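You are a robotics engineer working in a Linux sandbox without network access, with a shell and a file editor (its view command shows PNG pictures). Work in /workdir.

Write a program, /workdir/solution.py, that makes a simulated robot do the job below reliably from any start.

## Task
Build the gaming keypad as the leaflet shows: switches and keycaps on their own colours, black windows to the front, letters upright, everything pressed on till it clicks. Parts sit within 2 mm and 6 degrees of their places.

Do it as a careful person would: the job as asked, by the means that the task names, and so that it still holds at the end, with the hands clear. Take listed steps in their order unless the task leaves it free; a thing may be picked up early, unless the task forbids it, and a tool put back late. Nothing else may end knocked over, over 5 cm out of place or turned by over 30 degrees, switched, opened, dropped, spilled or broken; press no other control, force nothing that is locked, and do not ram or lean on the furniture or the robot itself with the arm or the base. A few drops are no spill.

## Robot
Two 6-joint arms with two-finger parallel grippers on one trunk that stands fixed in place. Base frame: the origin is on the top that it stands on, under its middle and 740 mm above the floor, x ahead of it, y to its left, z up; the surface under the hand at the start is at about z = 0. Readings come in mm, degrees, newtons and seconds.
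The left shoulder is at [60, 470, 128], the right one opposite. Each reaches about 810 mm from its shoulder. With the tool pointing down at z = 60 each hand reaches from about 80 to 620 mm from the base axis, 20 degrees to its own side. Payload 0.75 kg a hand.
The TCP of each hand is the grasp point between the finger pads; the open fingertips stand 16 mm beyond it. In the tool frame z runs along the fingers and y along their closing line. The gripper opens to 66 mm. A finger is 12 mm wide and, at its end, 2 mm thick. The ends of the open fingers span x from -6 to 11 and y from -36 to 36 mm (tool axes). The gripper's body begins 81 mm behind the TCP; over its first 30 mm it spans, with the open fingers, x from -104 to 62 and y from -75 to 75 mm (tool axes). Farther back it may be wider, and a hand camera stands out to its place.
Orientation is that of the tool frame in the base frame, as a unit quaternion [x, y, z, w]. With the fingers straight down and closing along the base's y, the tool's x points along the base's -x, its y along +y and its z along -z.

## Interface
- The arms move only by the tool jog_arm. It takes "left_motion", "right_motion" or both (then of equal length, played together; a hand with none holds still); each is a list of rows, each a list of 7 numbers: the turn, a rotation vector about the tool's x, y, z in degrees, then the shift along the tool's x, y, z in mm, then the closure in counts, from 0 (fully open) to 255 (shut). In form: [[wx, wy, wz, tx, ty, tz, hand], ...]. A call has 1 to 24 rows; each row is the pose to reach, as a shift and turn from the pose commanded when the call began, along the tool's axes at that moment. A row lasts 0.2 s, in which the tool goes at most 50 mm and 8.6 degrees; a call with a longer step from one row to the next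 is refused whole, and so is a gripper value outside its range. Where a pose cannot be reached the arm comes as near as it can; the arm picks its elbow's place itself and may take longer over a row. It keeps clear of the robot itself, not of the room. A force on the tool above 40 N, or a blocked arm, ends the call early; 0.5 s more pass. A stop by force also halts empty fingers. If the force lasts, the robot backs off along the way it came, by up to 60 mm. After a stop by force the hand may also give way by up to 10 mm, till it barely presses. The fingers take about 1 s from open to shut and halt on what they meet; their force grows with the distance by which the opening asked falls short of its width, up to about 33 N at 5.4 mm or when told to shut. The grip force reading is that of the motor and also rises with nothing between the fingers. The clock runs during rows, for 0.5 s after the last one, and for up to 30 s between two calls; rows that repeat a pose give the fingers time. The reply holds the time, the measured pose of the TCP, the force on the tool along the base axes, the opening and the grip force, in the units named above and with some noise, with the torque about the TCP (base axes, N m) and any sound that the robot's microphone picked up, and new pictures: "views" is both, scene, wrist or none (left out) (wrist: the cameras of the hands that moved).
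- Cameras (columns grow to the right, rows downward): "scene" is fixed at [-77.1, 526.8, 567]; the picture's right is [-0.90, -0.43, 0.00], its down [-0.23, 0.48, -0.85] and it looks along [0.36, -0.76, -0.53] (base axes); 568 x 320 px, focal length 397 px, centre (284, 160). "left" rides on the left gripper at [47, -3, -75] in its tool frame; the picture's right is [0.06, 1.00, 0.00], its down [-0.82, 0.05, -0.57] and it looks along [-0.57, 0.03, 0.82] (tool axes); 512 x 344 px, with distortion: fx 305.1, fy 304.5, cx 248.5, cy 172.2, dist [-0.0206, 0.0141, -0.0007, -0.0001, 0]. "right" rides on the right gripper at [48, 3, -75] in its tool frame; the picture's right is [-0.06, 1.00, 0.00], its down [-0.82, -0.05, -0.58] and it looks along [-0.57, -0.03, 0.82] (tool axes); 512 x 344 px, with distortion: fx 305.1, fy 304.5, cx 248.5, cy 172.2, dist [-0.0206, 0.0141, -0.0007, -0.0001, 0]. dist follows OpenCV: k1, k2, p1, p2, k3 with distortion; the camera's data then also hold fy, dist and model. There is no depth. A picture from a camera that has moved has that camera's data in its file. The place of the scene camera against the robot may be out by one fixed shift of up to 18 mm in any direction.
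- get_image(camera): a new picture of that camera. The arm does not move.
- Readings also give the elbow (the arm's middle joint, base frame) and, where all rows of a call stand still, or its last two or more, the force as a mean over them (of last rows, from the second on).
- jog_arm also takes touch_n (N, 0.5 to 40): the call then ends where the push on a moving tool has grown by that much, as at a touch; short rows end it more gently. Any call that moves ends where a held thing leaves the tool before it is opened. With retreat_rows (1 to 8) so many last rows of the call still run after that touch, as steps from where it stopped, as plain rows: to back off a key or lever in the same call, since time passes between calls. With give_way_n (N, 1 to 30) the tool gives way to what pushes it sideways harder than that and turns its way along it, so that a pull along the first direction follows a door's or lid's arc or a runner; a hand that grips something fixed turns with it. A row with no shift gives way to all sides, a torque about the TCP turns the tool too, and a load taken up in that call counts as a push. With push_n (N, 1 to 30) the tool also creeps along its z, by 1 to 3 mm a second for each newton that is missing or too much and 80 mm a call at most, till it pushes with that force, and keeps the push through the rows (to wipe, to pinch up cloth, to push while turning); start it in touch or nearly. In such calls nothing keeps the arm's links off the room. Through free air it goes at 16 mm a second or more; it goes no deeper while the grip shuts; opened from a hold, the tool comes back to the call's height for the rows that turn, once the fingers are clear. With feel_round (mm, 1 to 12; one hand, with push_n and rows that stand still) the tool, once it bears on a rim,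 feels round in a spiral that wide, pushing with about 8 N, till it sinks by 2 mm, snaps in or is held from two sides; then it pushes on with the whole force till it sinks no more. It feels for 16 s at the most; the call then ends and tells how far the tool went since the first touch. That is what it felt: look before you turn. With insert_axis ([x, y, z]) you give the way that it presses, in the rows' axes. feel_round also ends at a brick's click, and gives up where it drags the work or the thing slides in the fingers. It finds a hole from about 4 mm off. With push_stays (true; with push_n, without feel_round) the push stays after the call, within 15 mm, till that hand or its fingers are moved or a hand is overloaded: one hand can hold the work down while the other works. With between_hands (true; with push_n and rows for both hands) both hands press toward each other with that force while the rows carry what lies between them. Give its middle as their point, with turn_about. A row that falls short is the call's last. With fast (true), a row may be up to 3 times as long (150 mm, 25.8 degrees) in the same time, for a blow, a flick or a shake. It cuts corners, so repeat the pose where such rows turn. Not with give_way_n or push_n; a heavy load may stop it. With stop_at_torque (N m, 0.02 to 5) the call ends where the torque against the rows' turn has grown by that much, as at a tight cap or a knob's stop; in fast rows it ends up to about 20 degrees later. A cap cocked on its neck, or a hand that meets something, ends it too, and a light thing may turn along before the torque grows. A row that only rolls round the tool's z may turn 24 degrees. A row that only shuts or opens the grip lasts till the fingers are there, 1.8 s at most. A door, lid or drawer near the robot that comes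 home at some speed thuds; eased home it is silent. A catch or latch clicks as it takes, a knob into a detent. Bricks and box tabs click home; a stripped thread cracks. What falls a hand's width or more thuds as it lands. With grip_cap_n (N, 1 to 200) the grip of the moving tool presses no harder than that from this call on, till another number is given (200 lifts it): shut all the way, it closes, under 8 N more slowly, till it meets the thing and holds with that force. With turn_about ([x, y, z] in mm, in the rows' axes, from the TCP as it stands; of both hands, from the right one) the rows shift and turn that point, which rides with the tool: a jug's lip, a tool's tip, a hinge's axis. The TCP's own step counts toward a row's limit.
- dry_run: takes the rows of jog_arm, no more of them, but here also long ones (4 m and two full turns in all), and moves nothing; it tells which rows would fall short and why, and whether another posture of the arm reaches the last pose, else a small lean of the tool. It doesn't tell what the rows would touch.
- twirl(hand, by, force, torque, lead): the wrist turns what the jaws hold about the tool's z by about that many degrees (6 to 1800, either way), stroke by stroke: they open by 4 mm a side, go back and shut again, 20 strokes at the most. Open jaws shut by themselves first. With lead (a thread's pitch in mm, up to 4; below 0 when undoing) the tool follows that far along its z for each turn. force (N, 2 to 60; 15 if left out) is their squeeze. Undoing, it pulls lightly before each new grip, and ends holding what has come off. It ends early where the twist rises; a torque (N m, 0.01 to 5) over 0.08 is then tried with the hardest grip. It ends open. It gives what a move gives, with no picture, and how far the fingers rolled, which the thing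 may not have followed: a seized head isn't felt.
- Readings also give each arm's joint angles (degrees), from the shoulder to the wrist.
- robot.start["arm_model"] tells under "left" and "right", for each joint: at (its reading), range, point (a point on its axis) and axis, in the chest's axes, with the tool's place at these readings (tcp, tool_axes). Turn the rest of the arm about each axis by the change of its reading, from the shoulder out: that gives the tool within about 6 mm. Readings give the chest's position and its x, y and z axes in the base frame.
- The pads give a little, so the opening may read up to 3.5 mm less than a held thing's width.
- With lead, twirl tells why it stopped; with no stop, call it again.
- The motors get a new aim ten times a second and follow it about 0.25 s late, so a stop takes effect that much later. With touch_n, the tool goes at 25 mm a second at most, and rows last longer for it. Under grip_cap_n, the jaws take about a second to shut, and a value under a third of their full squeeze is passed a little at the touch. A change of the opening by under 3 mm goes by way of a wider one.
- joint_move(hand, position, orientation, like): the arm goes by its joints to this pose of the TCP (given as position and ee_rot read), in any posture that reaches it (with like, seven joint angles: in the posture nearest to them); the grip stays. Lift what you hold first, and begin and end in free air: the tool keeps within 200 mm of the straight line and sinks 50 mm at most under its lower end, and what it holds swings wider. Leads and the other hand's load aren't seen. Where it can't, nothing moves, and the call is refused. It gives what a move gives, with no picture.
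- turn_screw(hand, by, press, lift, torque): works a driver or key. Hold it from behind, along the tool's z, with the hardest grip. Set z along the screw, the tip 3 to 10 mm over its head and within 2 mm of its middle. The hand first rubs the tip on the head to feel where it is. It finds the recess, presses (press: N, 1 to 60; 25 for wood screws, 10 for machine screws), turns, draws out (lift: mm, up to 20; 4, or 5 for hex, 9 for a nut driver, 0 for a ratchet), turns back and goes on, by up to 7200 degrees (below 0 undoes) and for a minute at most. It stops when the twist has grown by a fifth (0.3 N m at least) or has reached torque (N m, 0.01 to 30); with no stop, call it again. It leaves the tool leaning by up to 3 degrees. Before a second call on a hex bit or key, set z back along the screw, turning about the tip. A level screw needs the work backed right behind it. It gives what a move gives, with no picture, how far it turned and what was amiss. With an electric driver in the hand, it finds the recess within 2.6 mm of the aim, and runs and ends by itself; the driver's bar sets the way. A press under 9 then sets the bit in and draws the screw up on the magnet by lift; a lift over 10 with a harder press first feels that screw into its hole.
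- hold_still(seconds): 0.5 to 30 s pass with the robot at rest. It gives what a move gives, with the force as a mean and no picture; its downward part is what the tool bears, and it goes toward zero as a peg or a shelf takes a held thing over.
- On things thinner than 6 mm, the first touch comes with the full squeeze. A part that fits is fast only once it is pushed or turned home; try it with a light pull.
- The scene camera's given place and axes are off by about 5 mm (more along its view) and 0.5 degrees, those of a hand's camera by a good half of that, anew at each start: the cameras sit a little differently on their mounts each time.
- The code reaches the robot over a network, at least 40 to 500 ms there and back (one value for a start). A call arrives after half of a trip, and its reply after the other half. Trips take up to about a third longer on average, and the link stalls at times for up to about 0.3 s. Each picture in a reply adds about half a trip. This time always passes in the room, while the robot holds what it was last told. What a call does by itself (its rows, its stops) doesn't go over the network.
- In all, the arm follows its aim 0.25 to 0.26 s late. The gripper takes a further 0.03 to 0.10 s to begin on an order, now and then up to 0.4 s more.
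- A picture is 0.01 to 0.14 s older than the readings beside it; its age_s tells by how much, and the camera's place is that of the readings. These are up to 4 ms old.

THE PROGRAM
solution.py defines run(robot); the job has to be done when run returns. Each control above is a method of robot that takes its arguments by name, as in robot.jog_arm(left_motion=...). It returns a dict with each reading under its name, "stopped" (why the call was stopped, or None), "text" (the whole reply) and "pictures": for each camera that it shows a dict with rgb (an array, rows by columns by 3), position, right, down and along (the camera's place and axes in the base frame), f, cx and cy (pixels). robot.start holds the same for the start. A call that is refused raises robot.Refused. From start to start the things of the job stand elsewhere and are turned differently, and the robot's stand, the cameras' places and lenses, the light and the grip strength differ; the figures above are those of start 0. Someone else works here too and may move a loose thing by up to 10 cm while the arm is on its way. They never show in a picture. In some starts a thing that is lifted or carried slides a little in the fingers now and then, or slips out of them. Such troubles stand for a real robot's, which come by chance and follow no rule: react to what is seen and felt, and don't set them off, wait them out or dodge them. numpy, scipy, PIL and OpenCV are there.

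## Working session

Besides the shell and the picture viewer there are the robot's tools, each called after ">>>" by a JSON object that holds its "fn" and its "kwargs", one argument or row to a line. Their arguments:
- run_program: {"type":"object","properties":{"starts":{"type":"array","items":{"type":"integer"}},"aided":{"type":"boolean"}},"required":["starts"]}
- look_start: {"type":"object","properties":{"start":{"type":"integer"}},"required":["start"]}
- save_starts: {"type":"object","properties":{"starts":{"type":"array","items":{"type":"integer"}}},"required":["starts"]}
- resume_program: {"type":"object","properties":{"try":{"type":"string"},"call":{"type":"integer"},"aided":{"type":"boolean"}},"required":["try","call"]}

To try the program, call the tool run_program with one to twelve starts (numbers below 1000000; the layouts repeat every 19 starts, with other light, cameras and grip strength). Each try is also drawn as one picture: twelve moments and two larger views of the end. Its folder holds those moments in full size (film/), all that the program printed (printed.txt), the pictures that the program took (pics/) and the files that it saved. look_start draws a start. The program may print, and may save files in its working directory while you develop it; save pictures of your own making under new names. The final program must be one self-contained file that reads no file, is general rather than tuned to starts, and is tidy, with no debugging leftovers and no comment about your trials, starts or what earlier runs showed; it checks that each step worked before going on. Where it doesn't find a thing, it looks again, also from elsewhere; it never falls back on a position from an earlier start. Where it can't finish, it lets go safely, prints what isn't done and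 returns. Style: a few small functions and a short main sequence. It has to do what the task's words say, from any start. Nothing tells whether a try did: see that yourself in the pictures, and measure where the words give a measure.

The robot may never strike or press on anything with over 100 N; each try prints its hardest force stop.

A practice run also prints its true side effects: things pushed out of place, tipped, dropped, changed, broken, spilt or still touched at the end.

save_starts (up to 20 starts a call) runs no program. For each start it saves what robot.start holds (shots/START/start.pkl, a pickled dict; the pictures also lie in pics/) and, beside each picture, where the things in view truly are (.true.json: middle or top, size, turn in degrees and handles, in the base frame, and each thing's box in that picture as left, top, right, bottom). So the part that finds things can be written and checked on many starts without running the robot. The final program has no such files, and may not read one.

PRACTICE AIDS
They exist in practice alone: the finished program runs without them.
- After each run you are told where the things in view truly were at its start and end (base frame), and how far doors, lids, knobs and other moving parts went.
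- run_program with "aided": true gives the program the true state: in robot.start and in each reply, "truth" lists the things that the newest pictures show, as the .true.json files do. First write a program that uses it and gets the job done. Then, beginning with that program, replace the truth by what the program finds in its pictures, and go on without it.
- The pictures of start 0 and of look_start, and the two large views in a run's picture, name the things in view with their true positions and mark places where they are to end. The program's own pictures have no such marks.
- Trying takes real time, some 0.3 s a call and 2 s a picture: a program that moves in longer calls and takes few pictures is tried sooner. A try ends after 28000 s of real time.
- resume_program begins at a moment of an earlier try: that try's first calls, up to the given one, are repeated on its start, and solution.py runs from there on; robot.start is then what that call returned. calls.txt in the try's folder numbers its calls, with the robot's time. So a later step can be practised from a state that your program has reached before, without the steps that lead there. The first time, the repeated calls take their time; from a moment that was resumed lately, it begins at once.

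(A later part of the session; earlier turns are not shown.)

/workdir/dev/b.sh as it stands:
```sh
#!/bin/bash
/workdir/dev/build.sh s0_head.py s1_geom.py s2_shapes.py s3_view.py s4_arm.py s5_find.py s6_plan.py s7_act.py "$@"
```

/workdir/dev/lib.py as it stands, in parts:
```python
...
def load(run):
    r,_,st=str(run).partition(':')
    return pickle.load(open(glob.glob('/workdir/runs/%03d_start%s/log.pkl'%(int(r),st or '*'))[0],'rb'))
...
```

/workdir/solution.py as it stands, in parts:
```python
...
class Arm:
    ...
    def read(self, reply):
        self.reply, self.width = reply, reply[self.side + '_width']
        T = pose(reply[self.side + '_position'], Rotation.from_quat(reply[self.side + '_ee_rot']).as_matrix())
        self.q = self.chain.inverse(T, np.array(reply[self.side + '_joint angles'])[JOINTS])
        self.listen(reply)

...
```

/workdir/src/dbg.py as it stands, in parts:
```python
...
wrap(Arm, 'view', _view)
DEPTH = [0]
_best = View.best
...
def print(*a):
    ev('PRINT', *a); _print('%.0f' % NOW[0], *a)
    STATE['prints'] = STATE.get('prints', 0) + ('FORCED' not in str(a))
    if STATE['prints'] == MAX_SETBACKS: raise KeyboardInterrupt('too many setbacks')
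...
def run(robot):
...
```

>>> {"fn": "run_program", "kwargs": {
  "starts": [208,209,211,217,218,219,220,221,222,223,224,225]
}}

```text
start 208: the program ran to its end; ended at 16 s after 10 calls; force stops 0; side effects: none; picture: runs/030_start208/film.png
truly, at the start (base frame, mm): keypad case middle [112.0, -28.0, 17.0], turned -99.0 degrees; red key switch middle [223.0, 309.0, 14.0], turned -91.0 degrees; yellow key switch middle [270.0, 285.0, 14.0], turned -91.0 degrees; green key switch middle [222.0, 219.0, 14.0], turned -91.0 degrees; blue key switch middle [269.0, 240.0, 14.0], turned -91.0 degrees; white key switch middle [223.0, 264.0, 14.0], turned -91.0 degrees; red keycap middle [266.0, -24.0, 11.0], turned -91.0 degrees; yellow keycap middle [219.0, -1.0, 11.0], turned -91.0 degrees; green keycap middle [265.0, -69.0, 11.0], turned -91.0 degrees; keypad top frame middle [320.0, 108.0, 17.0], turned -91.0 degrees; volume knob middle [127.0, -186.0, 8.0], turned -159.0 degrees; small beige work board middle [276.0, 108.0, 7.0], turned -91.0 degrees; keypad leaflet middle [523.0, 132.0, 133.0], turned -91.0 degrees; blue power lead middle [371.0, -426.0, 3.0]; yellow power lead middle [409.0, -502.0, 3.0]; red t-shirt middle [463.0, 463.0, 44.0]
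truly, at the end (base frame, mm): keypad case middle [112.0, -28.0, 17.0], turned -99.0 degrees; red key switch middle [223.0, 309.0, 14.0], turned -91.0 degrees; yellow key switch middle [270.0, 285.0, 14.0], turned -91.0 degrees; green key switch middle [222.0, 219.0, 14.0], turned -91.0 degrees; blue key switch middle [269.0, 240.0, 14.0], turned -91.0 degrees; white key switch middle [223.0, 264.0, 14.0], turned -91.0 degrees; red keycap middle [266.0, -24.0, 11.0], turned -91.0 degrees; yellow keycap middle [219.0, -1.0, 11.0], turned -91.0 degrees; green keycap middle [265.0, -69.0, 11.0], turned -91.0 degrees; white keycap middle [219.0, -46.0, 11.0], turned -91.0 degrees; keypad top frame middle [320.0, 108.0, 17.0], turned -91.0 degrees; volume knob middle [127.0, -186.0, 8.0], turned -159.0 degrees; small beige work board middle [276.0, 108.0, 7.0], turned -91.0 degrees; keypad leaflet middle [523.0, 132.0, 133.0], turned -91.0 degrees; blue power lead middle [371.0, -426.0, 3.0]; modular power supply middle [310.0, -605.0, 76.0], turned -90.0 degrees
t(fingers, guesses, 44, (5, 5, 5, 0.3, 0.3, 0.3))
  File "solution.py", line 1701, in best
    self.log.append((nm(shape), tuple(s)))
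    ^^^^^^^^
AttributeError: 'View' object has no attribute 'log'

t 16 cpu 1 shots 4 calls 8

start 209: the program ran to its end; ended at 25 s after 14 calls; force stops 0; side effects: none; picture: runs/030_start209/film.png
truly, at the start (base frame, mm): keypad case middle [188.0, -46.0, 20.0], turned -70.0 degrees; red key switch middle [228.0, 162.0, 14.0], turned -91.0 degrees; yellow key switch middle [265.0, 152.0, 14.0], turned -85.0 degrees; green key switch middle [227.0, 72.0, 14.0], turned -91.0 degrees; blue key switch middle [274.0, 93.0, 14.0], turned -91.0 degrees; white key switch middle [227.0, 117.0, 14.0], turned -91.0 degrees; red keycap middle [257.0, -176.0, 11.0], turned -136.0 degrees; yellow keycap middle [224.0, -148.0, 11.0], turned -91.0 degrees; green keycap middle [270.0, -216.0, 11.0], turned -91.0 degrees; blue keycap middle [208.0, -240.0, 11.0], turned 57.0 degrees; white keycap middle [223.0, -193.0, 11.0], turned -91.0 degrees; keypad top frame middle [324.0, -39.0, 17.0], turned -91.0 degrees; volume knob middle [110.0, -32.0, 8.0], turned 43.0 degrees; small beige work board middle [280.0, -39.0, 7.0], turned -91.0 degrees; keypad leaflet middle [513.0, -55.0, 133.0], turned -95.0 degrees; red t-shirt middle [463.0, 313.0, 44.0]
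truly, at the end (base frame, mm): keypad case middle [188.0, -46.0, 20.0], turned -70.0 degrees; red key switch middle [228.0, 162.0, 14.0], turned -91.0 degrees; yellow key switch middle [265.0, 152.0, 14.0], turned -85.0 degrees; green key switch middle [227.0, 72.0, 14.0], turned -91.0 degrees; blue key switch middle [274.0, 93.0, 14.0], turned -91.0 degrees; white key switch middle [227.0, 117.0, 14.0], turned -91.0 degrees; red keycap middle [257.0, -176.0, 11.0], turned -136.0 degrees; yellow keycap middle [224.0, -148.0, 11.0], turned -91.0 degrees; green keycap middle [270.0, -216.0, 11.0], turned -91.0 degrees; blue keycap middle [208.0, -240.0, 11.0], turned 57.0 degrees; white keycap middle [223.0, -193.0, 11.0], turned -91.0 degrees; keypad top frame middle [324.0, -39.0, 17.0], turned -91.0 degrees; volume knob middle [110.0, -32.0, 8.0], turned 43.0 degrees; small beige work board middle [280.0, -39.0, 7.0], turned -91.0 degrees; keypad leaflet middle [513.0, -55.0, 133.0], turned -95.0 degrees; blue plug middle [229.0, -556.0, 6.0], turned 90.0 degrees
8 looking round: stopped in row 11 (left hand): the arm was blocked; the commanded pose is now the measured one
t(fingers, guesses, 44, (5, 5, 5, 0.3, 0.3, 0.3))
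  File "solution.py", line 1701, in best
    self.log.append((nm(shape), tuple(s)))
    ^^^^^^^^
AttributeError: 'View' object has no attribute 'log'

t 24 cpu 1 shots 4 calls 12

start 211: the program ran to its end; ended at 18 s after 10 calls; force stops 0; side effects: none; picture: runs/030_start211/film.png
truly, at the start (base frame, mm): keypad case middle [91.0, 217.0, 17.0], turned -45.0 degrees; red key switch middle [225.0, 300.0, 14.0], turned -90.0 degrees; yellow key switch middle [272.0, 277.0, 14.0], turned -90.0 degrees; green key switch middle [241.0, 215.0, 14.0], turned 9.0 degrees; blue key switch middle [272.0, 232.0, 14.0], turned -90.0 degrees; white key switch middle [225.0, 255.0, 14.0], turned -90.0 degrees; red keycap middle [285.0, -42.0, 11.0], turned 16.0 degrees; yellow keycap middle [225.0, -10.0, 11.0], turned -90.0 degrees; green keycap middle [291.0, -92.0, 11.0], turned -148.0 degrees; blue keycap middle [225.0, -100.0, 11.0], turned -90.0 degrees; white keycap middle [225.0, -55.0, 11.0], turned -90.0 degrees; keypad top frame middle [324.0, 100.0, 17.0], turned -90.0 degrees; volume knob middle [366.0, -35.0, 11.0], turned -120.0 degrees; small beige work board middle [280.0, 100.0, 7.0], turned -90.0 degrees; keypad leaflet middle [493.0, 102.0, 133.0], turned -92.0 degrees; red t-shirt middle [463.0, 462.0, 44.0]
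truly, at the end (base frame, mm): keypad case middle [91.0, 217.0, 17.0], turned -45.0 degrees; red key switch middle [225.0, 300.0, 14.0], turned -90.0 degrees; yellow key switch middle [272.0, 277.0, 14.0], turned -90.0 degrees; green key switch middle [241.0, 215.0, 14.0], turned 9.0 degrees; blue key switch middle [272.0, 232.0, 14.0], turned -90.0 degrees; white key switch middle [225.0, 255.0, 14.0], turned -90.0 degrees; red keycap middle [285.0, -42.0, 11.0], turned 16.0 degrees; yellow keycap middle [225.0, -10.0, 11.0], turned -90.0 degrees; green keycap middle [291.0, -92.0, 11.0], turned -148.0 degrees; blue keycap middle [225.0, -100.0, 11.0], turned -90.0 degrees; white keycap middle [225.0, -55.0, 11.0], turned -90.0 degrees; keypad top frame middle [324.0, 100.0, 17.0], turned -90.0 degrees; volume knob middle [366.0, -35.0, 11.0], turned -120.0 degrees; small beige work board middle [280.0, 100.0, 7.0], turned -90.0 degrees; keypad leaflet middle [493.0, 102.0, 133.0], turned -92.0 degrees; blue power lead middle [371.0, -426.0, 3.0]
t(fingers, guesses, 44, (5, 5, 5, 0.3, 0.3, 0.3))
  File "solution.py", line 1701, in best
    self.log.append((nm(shape), tuple(s)))
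    ^^^^^^^^
AttributeError: 'View' object has no attribute 'log'

t 18 cpu 1 shots 4 calls 8

start 217: the program ran to its end; ended at 19 s after 10 calls; force stops 0; side effects: none; picture: runs/030_start217/film.png
truly, at the start (base frame, mm): keypad case middle [89.0, 116.0, 17.0], turned 63.0 degrees; red key switch middle [239.0, 317.0, 14.0], turned -120.0 degrees; yellow key switch middle [272.0, 277.0, 14.0], turned -90.0 degrees; green key switch middle [225.0, 210.0, 14.0], turned -90.0 degrees; blue key switch middle [272.0, 232.0, 14.0], turned -90.0 degrees; white key switch middle [225.0, 255.0, 14.0], turned -90.0 degrees; red keycap middle [272.0, -32.0, 11.0], turned -90.0 degrees; yellow keycap middle [225.0, -10.0, 11.0], turned -90.0 degrees; green keycap middle [272.0, -77.0, 11.0], turned -90.0 degrees; blue keycap middle [222.0, -118.0, 11.0], turned 35.0 degrees; white keycap middle [225.0, -55.0, 11.0], turned -90.0 degrees; keypad top frame middle [324.0, 100.0, 17.0], turned -90.0 degrees; volume knob middle [191.0, 104.0, 11.0], turned -100.0 degrees; red t-shirt middle [463.0, 462.0, 44.0]; keypad leaflet middle [475.0, 22.0, 133.0], turned -89.0 degrees; small beige work board middle [280.0, 100.0, 7.0], turned -90.0 degrees
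truly, at the end (base frame, mm): keypad case middle [89.0, 116.0, 17.0], turned 63.0 degrees; yellow key switch middle [272.0, 277.0, 14.0], turned -90.0 degrees; green key switch middle [225.0, 210.0, 14.0], turned -90.0 degrees; blue key switch middle [272.0, 232.0, 14.0], turned -90.0 degrees; white key switch middle [225.0, 255.0, 14.0], turned -90.0 degrees; red keycap middle [272.0, -32.0, 11.0], turned -90.0 degrees; yellow keycap middle [225.0, -10.0, 11.0], turned -90.0 degrees; green keycap middle [272.0, -77.0, 11.0], turned -90.0 degrees; blue keycap middle [222.0, -118.0, 11.0], turned 35.0 degrees; white keycap middle [225.0, -55.0, 11.0], turned -90.0 degrees; keypad top frame middle [324.0, 100.0, 17.0], turned -90.0 degrees; volume knob middle [191.0, 104.0, 11.0], turned -100.0 degrees; small beige work board middle [280.0, 100.0, 7.0], turned -90.0 degrees; blue plug middle [229.0, -406.0, 6.0], turned 90.0 degrees; keypad leaflet middle [475.0, 22.0, 133.0], turned -89.0 degrees; blue plug middle [229.0, -446.0, 6.0], turned 90.0 degrees
t(fingers, guesses, 44, (5, 5, 5, 0.3, 0.3, 0.3))
  File "solution.py", line 1701, in best
    self.log.append((nm(shape), tuple(s)))
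    ^^^^^^^^
AttributeError: 'View' object has no attribute 'log'

t 18 cpu 1 shots 4 calls 8

start 218: the program ran to its end; ended at 22 s after 10 calls; force stops 0; side effects: none; picture: runs/030_start218/film.png
truly, at the start (base frame, mm): keypad case middle [88.0, 208.0, 17.0], turned -59.0 degrees; red key switch middle [223.0, 304.0, 14.0], turned -94.0 degrees; yellow key switch middle [268.0, 292.0, 14.0], turned 75.0 degrees; green key switch middle [217.0, 214.0, 14.0], turned -94.0 degrees; blue key switch middle [273.0, 214.0, 14.0], turned -130.0 degrees; white key switch middle [220.0, 259.0, 14.0], turned -94.0 degrees; red keycap middle [248.0, -31.0, 11.0], turned -94.0 degrees; yellow keycap middle [203.0, -6.0, 11.0], turned -94.0 degrees; green keycap middle [245.0, -76.0, 11.0], turned -94.0 degrees; blue keycap middle [197.0, -95.0, 11.0], turned -94.0 degrees; white keycap middle [200.0, -50.0, 11.0], turned -94.0 degrees; keypad top frame middle [309.0, 98.0, 17.0], turned -94.0 degrees; volume knob middle [191.0, -181.0, 8.0], turned -80.0 degrees; keypad leaflet middle [502.0, 23.0, 133.0], turned -84.0 degrees; small beige work board middle [265.0, 101.0, 7.0], turned -94.0 degrees; red t-shirt middle [463.0, 462.0, 44.0]
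truly, at the end (base frame, mm): keypad case middle [88.0, 208.0, 17.0], turned -59.0 degrees; red key switch middle [223.0, 304.0, 14.0], turned -94.0 degrees; yellow key switch middle [268.0, 292.0, 14.0], turned 75.0 degrees; green key switch middle [217.0, 214.0, 14.0], turned -94.0 degrees; blue key switch middle [273.0, 214.0, 14.0], turned -130.0 degrees; white key switch middle [220.0, 259.0, 14.0], turned -94.0 degrees; red keycap middle [248.0, -31.0, 11.0], turned -94.0 degrees; yellow keycap middle [203.0, -6.0, 11.0], turned -94.0 degrees; green keycap middle [245.0, -76.0, 11.0], turned -94.0 degrees; blue keycap middle [197.0, -95.0, 11.0], turned -94.0 degrees; white keycap middle [200.0, -50.0, 11.0], turned -94.0 degrees; keypad top frame middle [309.0, 98.0, 17.0], turned -94.0 degrees; volume knob middle [191.0, -181.0, 8.0], turned -80.0 degrees; small beige work board middle [265.0, 101.0, 7.0], turned -94.0 degrees; keypad leaflet middle [502.0, 23.0, 133.0], turned -84.0 degrees; yellow plug middle [229.0, -482.0, 6.0], turned 90.0 degrees
t(fingers, guesses, 44, (5, 5, 5, 0.3, 0.3, 0.3))
  File "solution.py", line 1701, in best
    self.log.append((nm(shape), tuple(s)))
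    ^^^^^^^^
AttributeError: 'View' object has no attribute 'log'

t 21 cpu 1 shots 4 calls 8

start 219: the program ran to its end; ended at 16 s after 10 calls; force stops 0; side effects: none; picture: runs/030_start219/film.png
truly, at the start (base frame, mm): keypad case middle [97.0, 131.0, 17.0], turned -12.0 degrees; red key switch middle [232.0, 260.0, 14.0], turned -92.0 degrees; yellow key switch middle [278.0, 236.0, 14.0], turned -92.0 degrees; green key switch middle [229.0, 170.0, 14.0], turned -92.0 degrees; blue key switch middle [281.0, 181.0, 14.0], turned 125.0 degrees; white key switch middle [238.0, 210.0, 14.0], turned -175.0 degrees; red keycap middle [269.0, -73.0, 11.0], turned -92.0 degrees; yellow keycap middle [223.0, -50.0, 11.0], turned -92.0 degrees; green keycap middle [267.0, -118.0, 11.0], turned -92.0 degrees; blue keycap middle [210.0, -128.0, 11.0], turned 101.0 degrees; white keycap middle [221.0, -95.0, 11.0], turned -92.0 degrees; keypad top frame middle [325.0, 57.0, 17.0], turned -92.0 degrees; volume knob middle [368.0, -64.0, 10.0], turned 87.0 degrees; keypad leaflet middle [520.0, 47.0, 133.0], turned -88.0 degrees; small beige work board middle [281.0, 59.0, 7.0], turned -92.0 degrees; red t-shirt middle [463.0, 413.0, 44.0]
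truly, at the end (base frame, mm): keypad case middle [97.0, 131.0, 17.0], turned -12.0 degrees; red key switch middle [232.0, 260.0, 14.0], turned -92.0 degrees; yellow key switch middle [278.0, 236.0, 14.0], turned -92.0 degrees; green key switch middle [229.0, 170.0, 14.0], turned -92.0 degrees; blue key switch middle [281.0, 181.0, 14.0], turned 125.0 degrees; white key switch middle [238.0, 210.0, 14.0], turned -175.0 degrees; red keycap middle [269.0, -73.0, 11.0], turned -92.0 degrees; yellow keycap middle [223.0, -50.0, 11.0], turned -92.0 degrees; green keycap middle [267.0, -118.0, 11.0], turned -92.0 degrees; blue keycap middle [210.0, -128.0, 11.0], turned 101.0 degrees; white keycap middle [221.0, -95.0, 11.0], turned -92.0 degrees; keypad top frame middle [325.0, 57.0, 17.0], turned -92.0 degrees; volume knob middle [368.0, -64.0, 10.0], turned 87.0 degrees; small beige work board middle [281.0, 59.0, 7.0], turned -92.0 degrees; blue plug middle [229.0, -456.0, 6.0], turned 90.0 degrees; keypad leaflet middle [520.0, 47.0, 133.0], turned -88.0 degrees
t(fingers, guesses, 44, (5, 5, 5, 0.3, 0.3, 0.3))
  File "solution.py", line 1701, in best
    self.log.append((nm(shape), tuple(s)))
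    ^^^^^^^^
AttributeError: 'View' object has no attribute 'log'

t 16 cpu 1 shots 4 calls 8

start 220: the program ran to its end; ended at 18 s after 10 calls; force stops 0; side effects: none; picture: runs/030_start220/film.png
truly, at the start (base frame, mm): keypad case middle [65.0, 211.0, 17.0], turned 86.0 degrees; red key switch middle [154.0, 295.0, 14.0], turned -90.0 degrees; yellow key switch middle [201.0, 272.0, 14.0], turned -90.0 degrees; green key switch middle [141.0, 186.0, 14.0], turned -48.0 degrees; blue key switch middle [201.0, 227.0, 14.0], turned -90.0 degrees; white key switch middle [154.0, 250.0, 14.0], turned -90.0 degrees; red keycap middle [200.0, -37.0, 11.0], turned -90.0 degrees; yellow keycap middle [153.0, -15.0, 11.0], turned -90.0 degrees; green keycap middle [200.0, -82.0, 11.0], turned -90.0 degrees; blue keycap middle [153.0, -105.0, 11.0], turned -90.0 degrees; white keycap middle [153.0, -60.0, 11.0], turned -90.0 degrees; keypad top frame middle [253.0, 94.0, 17.0], turned -90.0 degrees; volume knob middle [51.0, -138.0, 8.0], turned 140.0 degrees; yellow power lead middle [358.0, -502.0, 3.0]; blue power lead middle [321.0, -426.0, 3.0]; red t-shirt middle [413.0, 462.0, 44.0]
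truly, at the end (base frame, mm): keypad case middle [65.0, 211.0, 17.0], turned 86.0 degrees; red key switch middle [154.0, 295.0, 14.0], turned -90.0 degrees; yellow key switch middle [201.0, 272.0, 14.0], turned -90.0 degrees; green key switch middle [141.0, 186.0, 14.0], turned -48.0 degrees; blue key switch middle [201.0, 227.0, 14.0], turned -90.0 degrees; white key switch middle [154.0, 250.0, 14.0], turned -90.0 degrees; red keycap middle [200.0, -37.0, 11.0], turned -90.0 degrees; yellow keycap middle [153.0, -15.0, 11.0], turned -90.0 degrees; green keycap middle [200.0, -82.0, 11.0], turned -90.0 degrees; blue keycap middle [153.0, -105.0, 11.0], turned -90.0 degrees; white keycap middle [153.0, -60.0, 11.0], turned -90.0 degrees; keypad top frame middle [253.0, 94.0, 17.0], turned -90.0 degrees; volume knob middle [51.0, -138.0, 8.0], turned 140.0 degrees; keypad leaflet middle [446.0, 76.0, 133.0], turned -78.0 degrees; small beige work board middle [209.0, 94.0, 7.0], turned -90.0 degrees; blue power lead middle [321.0, -426.0, 3.0]
t(fingers, guesses, 44, (5, 5, 5, 0.3, 0.3, 0.3))
  File "solution.py", line 1701, in best
    self.log.append((nm(shape), tuple(s)))
    ^^^^^^^^
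AttributeError: 'View' object has no attribute 'log'

t 18 cpu 1 shots 4 calls 8

start 221: the program ran to its end; ended at 18 s after 10 calls; force stops 0; side effects: none; picture: runs/030_start221/film.png
truly, at the start (base frame, mm): keypad case middle [125.0, 224.0, 17.0], turned -110.0 degrees; red key switch middle [214.0, 204.0, 14.0], turned -89.0 degrees; yellow key switch middle [277.0, 173.0, 14.0], turned 28.0 degrees; green key switch middle [215.0, 114.0, 14.0], turned -89.0 degrees; blue key switch middle [262.0, 137.0, 14.0], turned -89.0 degrees; white key switch middle [215.0, 159.0, 14.0], turned -89.0 degrees; red keycap middle [265.0, -127.0, 11.0], turned -89.0 degrees; yellow keycap middle [218.0, -106.0, 11.0], turned -89.0 degrees; green keycap middle [285.0, -191.0, 11.0], turned -140.0 degrees; blue keycap middle [219.0, -196.0, 11.0], turned -89.0 degrees; white keycap middle [219.0, -151.0, 11.0], turned -89.0 degrees; keypad top frame middle [316.0, 5.0, 17.0], turned -89.0 degrees; volume knob middle [118.0, -46.0, 8.0], turned -128.0 degrees; keypad leaflet middle [494.0, -46.0, 133.0], turned -88.0 degrees; red t-shirt middle [463.0, 363.0, 44.0]; small beige work board middle [272.0, 5.0, 7.0], turned -89.0 degrees
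truly, at the end (base frame, mm): keypad case middle [125.0, 224.0, 17.0], turned -110.0 degrees; red key switch middle [214.0, 204.0, 14.0], turned -89.0 degrees; yellow key switch middle [277.0, 173.0, 14.0], turned 28.0 degrees; green key switch middle [215.0, 114.0, 14.0], turned -89.0 degrees; blue key switch middle [262.0, 137.0, 14.0], turned -89.0 degrees; white key switch middle [215.0, 159.0, 14.0], turned -89.0 degrees; red keycap middle [265.0, -127.0, 11.0], turned -89.0 degrees; yellow keycap middle [218.0, -106.0, 11.0], turned -89.0 degrees; green keycap middle [285.0, -191.0, 11.0], turned -140.0 degrees; blue keycap middle [219.0, -196.0, 11.0], turned -89.0 degrees; white keycap middle [219.0, -151.0, 11.0], turned -89.0 degrees; keypad top frame middle [316.0, 5.0, 17.0], turned -89.0 degrees; volume knob middle [118.0, -46.0, 8.0], turned -128.0 degrees; small beige work board middle [272.0, 5.0, 7.0], turned -89.0 degrees; keypad leaflet middle [494.0, -46.0, 133.0], turned -88.0 degrees; blue power lead middle [371.0, -526.0, 3.0]
t(fingers, guesses, 44, (5, 5, 5, 0.3, 0.3, 0.3))
  File "solution.py", line 1701, in best
    self.log.append((nm(shape), tuple(s)))
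    ^^^^^^^^
AttributeError: 'View' object has no attribute 'log'

t 17 cpu 1 shots 4 calls 8

start 222: the program ran to its end; ended at 19 s after 10 calls; force stops 0; side effects: none; picture: runs/030_start222/film.png
truly, at the start (base frame, mm): red key switch middle [183.0, 341.0, 14.0], turned -90.0 degrees; yellow key switch middle [230.0, 318.0, 14.0], turned -90.0 degrees; green key switch middle [183.0, 251.0, 14.0], turned -90.0 degrees; blue key switch middle [230.0, 273.0, 14.0], turned -90.0 degrees; white key switch middle [183.0, 296.0, 14.0], turned -90.0 degrees; red keycap middle [244.0, 13.0, 11.0], turned 24.0 degrees; yellow keycap middle [183.0, 31.0, 11.0], turned -90.0 degrees; green keycap middle [230.0, -36.0, 11.0], turned -90.0 degrees; blue keycap middle [183.0, -59.0, 11.0], turned -90.0 degrees; white keycap middle [183.0, -14.0, 11.0], turned -90.0 degrees; keypad top frame middle [282.0, 141.0, 17.0], turned -90.0 degrees; volume knob middle [250.0, -78.0, 14.0], turned -100.0 degrees; modular power supply middle [260.0, -555.0, 76.0], turned -90.0 degrees; yellow power lead middle [358.0, -452.0, 3.0]; blue power lead middle [321.0, -376.0, 3.0]; yellow plug middle [179.0, -472.0, 6.0], turned 90.0 degrees
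truly, at the end (base frame, mm): keypad case middle [74.0, 116.0, 17.0], turned 101.0 degrees; red key switch middle [183.0, 341.0, 14.0], turned -90.0 degrees; yellow key switch middle [230.0, 318.0, 14.0], turned -90.0 degrees; green key switch middle [183.0, 251.0, 14.0], turned -90.0 degrees; blue key switch middle [230.0, 273.0, 14.0], turned -90.0 degrees; white key switch middle [183.0, 296.0, 14.0], turned -90.0 degrees; red keycap middle [244.0, 13.0, 11.0], turned 24.0 degrees; yellow keycap middle [183.0, 31.0, 11.0], turned -90.0 degrees; green keycap middle [230.0, -36.0, 11.0], turned -90.0 degrees; keypad top frame middle [282.0, 141.0, 17.0], turned -90.0 degrees; volume knob middle [250.0, -78.0, 14.0], turned -100.0 degrees; small beige work board middle [238.0, 141.0, 7.0], turned -90.0 degrees; blue power lead middle [321.0, -376.0, 3.0]; keypad leaflet middle [482.0, 186.0, 133.0], turned -96.0 degrees; modular power supply middle [260.0, -555.0, 76.0], turned -90.0 degrees; yellow power lead middle [358.0, -452.0, 3.0]
t(fingers, guesses, 44, (5, 5, 5, 0.3, 0.3, 0.3))
  File "solution.py", line 1701, in best
    self.log.append((nm(shape), tuple(s)))
    ^^^^^^^^
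AttributeError: 'View' object has no attribute 'log'

t 19 cpu 1 shots 4 calls 8

start 223: the program ran to its end; ended at 16 s after 10 calls; force stops 0; side effects: none; picture: runs/030_start223/film.png
truly, at the start (base frame, mm): keypad case middle [136.0, 19.0, 21.0], turned 94.0 degrees; red key switch middle [175.0, 200.0, 14.0], turned -90.0 degrees; yellow key switch middle [222.0, 177.0, 14.0], turned -90.0 degrees; green key switch middle [175.0, 110.0, 14.0], turned -90.0 degrees; blue key switch middle [222.0, 132.0, 14.0], turned -90.0 degrees; white key switch middle [175.0, 155.0, 14.0], turned -90.0 degrees; red keycap middle [222.0, -132.0, 11.0], turned -90.0 degrees; yellow keycap middle [175.0, -110.0, 11.0], turned -90.0 degrees; green keycap middle [222.0, -177.0, 11.0], turned -90.0 degrees; blue keycap middle [175.0, -200.0, 11.0], turned -90.0 degrees; white keycap middle [175.0, -155.0, 11.0], turned -90.0 degrees; keypad top frame middle [274.0, 0.0, 17.0], turned -90.0 degrees; volume knob middle [210.0, 22.0, 14.0], turned 119.0 degrees; keypad leaflet middle [435.0, 6.0, 133.0], turned -89.0 degrees; small beige work board middle [230.0, 0.0, 7.0], turned -90.0 degrees; red t-shirt middle [413.0, 363.0, 44.0]
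truly, at the end (base frame, mm): keypad case middle [136.0, 19.0, 21.0], turned 94.0 degrees; red key switch middle [175.0, 200.0, 14.0], turned -90.0 degrees; yellow key switch middle [222.0, 177.0, 14.0], turned -90.0 degrees; green key switch middle [175.0, 110.0, 14.0], turned -90.0 degrees; blue key switch middle [222.0, 132.0, 14.0], turned -90.0 degrees; white key switch middle [175.0, 155.0, 14.0], turned -90.0 degrees; red keycap middle [222.0, -132.0, 11.0], turned -90.0 degrees; yellow keycap middle [175.0, -110.0, 11.0], turned -90.0 degrees; green keycap middle [222.0, -177.0, 11.0], turned -90.0 degrees; blue keycap middle [175.0, -200.0, 11.0], turned -90.0 degrees; white keycap middle [175.0, -155.0, 11.0], turned -90.0 degrees; keypad top frame middle [274.0, 0.0, 17.0], turned -90.0 degrees; volume knob middle [210.0, 22.0, 14.0], turned 119.0 degrees; keypad leaflet middle [435.0, 6.0, 133.0], turned -89.0 degrees; small beige work board middle [230.0, 0.0, 7.0], turned -90.0 degrees; blue power lead middle [321.0, -526.0, 3.0]
t(fingers, guesses, 44, (5, 5, 5, 0.3, 0.3, 0.3))
  File "solution.py", line 1701, in best
    self.log.append((nm(shape), tuple(s)))
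    ^^^^^^^^
AttributeError: 'View' object has no attribute 'log'

t 16 cpu 1 shots 4 calls 8

start 224: the program ran to its end; ended at 17 s after 10 calls; force stops 0; side effects: none; picture: runs/030_start224/film.png
truly, at the start (base frame, mm): keypad case middle [169.0, 33.0, 22.0], turned -133.0 degrees; red key switch middle [175.0, 250.0, 14.0], turned -90.0 degrees; yellow key switch middle [222.0, 227.0, 14.0], turned -90.0 degrees; green key switch middle [175.0, 160.0, 14.0], turned -90.0 degrees; blue key switch middle [241.0, 179.0, 14.0], turned 74.0 degrees; white key switch middle [175.0, 205.0, 14.0], turned -90.0 degrees; red keycap middle [241.0, -70.0, 11.0], turned -62.0 degrees; yellow keycap middle [175.0, -60.0, 11.0], turned -90.0 degrees; green keycap middle [222.0, -127.0, 11.0], turned -90.0 degrees; blue keycap middle [175.0, -150.0, 11.0], turned -90.0 degrees; white keycap middle [175.0, -105.0, 11.0], turned -90.0 degrees; keypad top frame middle [274.0, 50.0, 17.0], turned -90.0 degrees; volume knob middle [138.0, -201.0, 8.0], turned -39.0 degrees; keypad leaflet middle [470.0, 44.0, 133.0], turned -84.0 degrees; small beige work board middle [230.0, 50.0, 7.0], turned -90.0 degrees; blue power lead middle [321.0, -476.0, 3.0]
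truly, at the end (base frame, mm): keypad case middle [169.0, 33.0, 22.0], turned -133.0 degrees; red key switch middle [175.0, 250.0, 14.0], turned -90.0 degrees; yellow key switch middle [222.0, 227.0, 14.0], turned -90.0 degrees; green key switch middle [175.0, 160.0, 14.0], turned -90.0 degrees; blue key switch middle [241.0, 179.0, 14.0], turned 74.0 degrees; white key switch middle [175.0, 205.0, 14.0], turned -90.0 degrees; red keycap middle [241.0, -70.0, 11.0], turned -62.0 degrees; yellow keycap middle [175.0, -60.0, 11.0], turned -90.0 degrees; green keycap middle [222.0, -127.0, 11.0], turned -90.0 degrees; blue keycap middle [175.0, -150.0, 11.0], turned -90.0 degrees; white keycap middle [175.0, -105.0, 11.0], turned -90.0 degrees; keypad top frame middle [274.0, 50.0, 17.0], turned -90.0 degrees; volume knob middle [138.0, -201.0, 8.0], turned -39.0 degrees; small beige work board middle [230.0, 50.0, 7.0], turned -90.0 degrees; keypad leaflet middle [470.0, 44.0, 133.0], turned -84.0 degrees; blue plug middle [179.0, -456.0, 6.0], turned 90.0 degrees
t(fingers, guesses, 44, (5, 5, 5, 0.3, 0.3, 0.3))
  File "solution.py", line 1701, in best
    self.log.append((nm(shape), tuple(s)))
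    ^^^^^^^^
AttributeError: 'View' object has no attribute 'log'

t 17 cpu 1 shots 4 calls 8

start 225: the program ran to its end; ended at 16 s after 10 calls; force stops 0; side effects: none; picture: runs/030_start225/film.png
truly, at the start (base frame, mm): keypad case middle [209.0, 90.0, 22.0], turned -35.0 degrees; red key switch middle [208.0, 302.0, 14.0], turned -43.0 degrees; yellow key switch middle [272.0, 280.0, 14.0], turned -91.0 degrees; green key switch middle [224.0, 214.0, 14.0], turned -91.0 degrees; blue key switch middle [271.0, 235.0, 14.0], turned -91.0 degrees; white key switch middle [225.0, 259.0, 14.0], turned -91.0 degrees; red keycap middle [266.0, -29.0, 11.0], turned -91.0 degrees; yellow keycap middle [200.0, 0.0, 11.0], turned -105.0 degrees; green keycap middle [265.0, -74.0, 11.0], turned -91.0 degrees; blue keycap middle [217.0, -96.0, 11.0], turned -91.0 degrees; white keycap middle [218.0, -51.0, 11.0], turned -91.0 degrees; keypad top frame middle [321.0, 102.0, 17.0], turned -91.0 degrees; small beige work board middle [277.0, 103.0, 7.0], turned -91.0 degrees; keypad leaflet middle [511.0, 118.0, 133.0], turned -81.0 degrees; red t-shirt middle [463.0, 463.0, 44.0]; blue power lead middle [371.0, -426.0, 3.0]
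truly, at the end (base frame, mm): keypad case middle [209.0, 90.0, 22.0], turned -35.0 degrees; red key switch middle [208.0, 302.0, 14.0], turned -43.0 degrees; yellow key switch middle [272.0, 280.0, 14.0], turned -91.0 degrees; green key switch middle [224.0, 214.0, 14.0], turned -91.0 degrees; blue key switch middle [271.0, 235.0, 14.0], turned -91.0 degrees; white key switch middle [225.0, 259.0, 14.0], turned -91.0 degrees; red keycap middle [266.0, -29.0, 11.0], turned -91.0 degrees; yellow keycap middle [200.0, 0.0, 11.0], turned -105.0 degrees; green keycap middle [265.0, -74.0, 11.0], turned -91.0 degrees; blue keycap middle [217.0, -96.0, 11.0], turned -91.0 degrees; white keycap middle [218.0, -51.0, 11.0], turned -91.0 degrees; keypad top frame middle [321.0, 102.0, 17.0], turned -91.0 degrees; volume knob middle [136.0, -145.0, 8.0], turned -3.0 degrees; small beige work board middle [277.0, 103.0, 7.0], turned -91.0 degrees; blue plug middle [229.0, -446.0, 6.0], turned 90.0 degrees; keypad leaflet middle [511.0, 118.0, 133.0], turned -81.0 degrees
t(fingers, guesses, 44, (5, 5, 5, 0.3, 0.3, 0.3))
  File "solution.py", line 1701, in best
    self.log.append((nm(shape), tuple(s)))
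    ^^^^^^^^
AttributeError: 'View' object has no attribute 'log'

t 16 cpu 1 shots 4 calls 8
```

```bash
cd /workdir; export OMP_NUM_THREADS=1; sed -i 's/^DEPTH = \[0\]$/DEPTH = [0]; View.log = []/' src/dbg.py; cat > dev/smoke.py <<'E'
# smoke.py RUN:START calls : runs the built solution.py against the logged replies of a try
import sys, glob, pickle, os, importlib.util
r,st=sys.argv[1].split(':'); D=pickle.load(open(glob.glob('/workdir/runs/%03d_start%s/log.pkl'%(int(r),st))[0],'rb')); N=int(sys.argv[2])
spec=importlib.util.spec_from_file_location('sol','/workdir/solution.py'); m=importlib.util.module_from_spec(spec); spec.loader.exec_module(m)
class Rb:
    class Refused(Exception): pass
    start=D['start']; log=iter(D['log'][2:N]); shots=iter(D['shots'])
    def jog_arm(self,**k):
        l=next(self.log,None)
        if l is None: raise KeyboardInterrupt('END OF REPLAY')
        return dict(l['r'],text='')
    joint_move=jog_arm
    def get_image(self,camera): return {'pictures':{camera:next(self.shots)['shot'][0]}}
os.makedirs('/tmp/smoke',exist_ok=True); os.chdir('/tmp/smoke')
try: m.run(Rb())
except KeyboardInterrupt as e: print(e)
E
dev/b.sh dbg.py; python3 dev/smoke.py 27:203 110; grep -c confirm /tmp/smoke/events.txt; python3 - <<'E'
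exec(open('dev/lib.py').read())
D=load('30:209')
for l in D['log'][2:9]: r=l['r']; s=l['side']; print(r['t'],s,r[s+'_position'],r[s+'_joint angles'],r[s+'_wrist_force'],l.get('aim'),r['stopped'])
E
head -8 runs/030_start209/calls.txt
```

```text
built
ile "/workdir/dev/smoke.py", line 10, in jog_arm
    if l is None: raise KeyboardInterrupt('END OF REPLAY')
                  ^^^^^^^^^^^^^^^^^^^^^^^^^^^^^^^^^^^^^^^^
KeyboardInterrupt: END OF REPLAY

t 340 cpu 64 shots 34 calls 110
3
2.3 right [230.9, -330.6, 200.9] [39.3, -26.7, 0.0, 120.9, -0.1, 84.9, -0.7] [1.5, 0.7, 0.8] [ 39.73 -26.83 120.91  -0.    85.24  -0.97] None
4.1 left [281.5, 5.5, 234.9] [64.5, 52.8, 0.0, 2.1, 0.0, 126.7, 64.0] [2.7, -3.7, 2.8] None None
5.1 left [281.5, 5.5, 235.2] [64.5, 52.7, 0.0, 2.1, 0.0, 126.7, 64.0] [1.1, -1.7, -0.2] None None
8.5 left [227.8, -16.3, 235.0] [71.1, 52.8, 0.0, 2.0, -0.3, 126.8, 70.7] [-0.2, 1.4, 0.0] None stopped in row 11 (left hand): the arm was blocked; the commanded pose is now the measured one
10.3 left [202.8, 53.6, 268.7] [71.2, 21.5, 0.0, 52.5, -0.3, 110.0, 70.8] [1.1, -2.0, 1.2] None None
12.1 left [159.1, 90.0, 227.6] [75.3, 6.7, 0.0, 81.7, 0.2, 92.0, 75.2] [1.0, -4.2, 0.8] [75.51  5.22 81.68  0.3  91.75 75.61] None
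14.8 left [161.0, 279.3, 229.6] [62.4, -27.3, 0.0, 115.9, -0.3, 91.3, 62.2] [-0.5, -2.1, 1.1] [ 61.99 -28.12 115.98  -0.21  91.28  61.8 ] None
1 2.3 s jog_arm
2 4.1 s joint_move
3 5.1 s joint_move
4 8.5 s jog_arm
5 10.3 s joint_move
6 12.1 s jog_arm
7 12.3 s get_image
8 14.8 s jog_arm
```

```bash
cd /workdir; ls; ls src dev; wc -l src/*; cat dev/b.sh
```

```text
__pycache__
bak
dev
my
pics
runs
shots
solution.py
src
src_old
start0
dev:
an1.py
an2.py
an3.py
an4.py
arm1.py
b.sh
base0.py
build.sh
cover.py
cr.py
crop.py
ed.py
ev.sh
fitparts.py
fp.py
hover.py
hyp.sh
kin.py
lay.py
lib.py
mk.py
mk2.py
mont.py
mounts.py
obs.sh
p1.py
presses.py
prof.py
rect.py
regrasp.py
reobs.py
shapes_dev.py
show.py
smoke.py
spins.py
starts.py
t1.py
t10.py
t11.py
t12.py
t13.py
t14.py
t15.py
t16.py
t17.py
t18.py
t19.py
t2.py
t20.py
t21.py
t22.py
t23.py
t3.py
t4.py
t5.py
t6.py
t7.py
t8.py
t9.py
tails.py
tools.py
vis.py

src:
dbg.py
drop.py
s0_head.py
s1_geom.py
s2_shapes.py
s3_view.py
s4_arm.py
s5_find.py
s6_plan.py
s7_act.py
x5.py
x6.py
  123 src/dbg.py
    1 src/drop.py
   17 src/s0_head.py
   69 src/s1_geom.py
  181 src/s2_shapes.py
  259 src/s3_view.py
  286 src/s4_arm.py
  345 src/s5_find.py
  235 src/s6_plan.py
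  268 src/s7_act.py
   20 src/x5.py
   25 src/x6.py
 1829 total
#!/bin/bash
/workdir/dev/build.sh s0_head.py s1_geom.py s2_shapes.py s3_view.py s4_arm.py s5_find.py s6_plan.py s7_act.py "$@"
```

```bash
cd /workdir; grep -n "crook\|STRAIGHT" src/*.py
```

```text
src/s4_arm.py:12:STRAIGHT = 12    # the elbow's angle at full stretch
src/s4_arm.py:81:        self.limits[0, 2] = STRAIGHT + 8
src/s4_arm.py:164:    def crook(self):
src/s4_arm.py:166:        if self.reply[self.side + '_joint angles'][3] < STRAIGHT:
src/s4_arm.py:204:        self.crook()
src/s4_arm.py:245:        self.crook()
```

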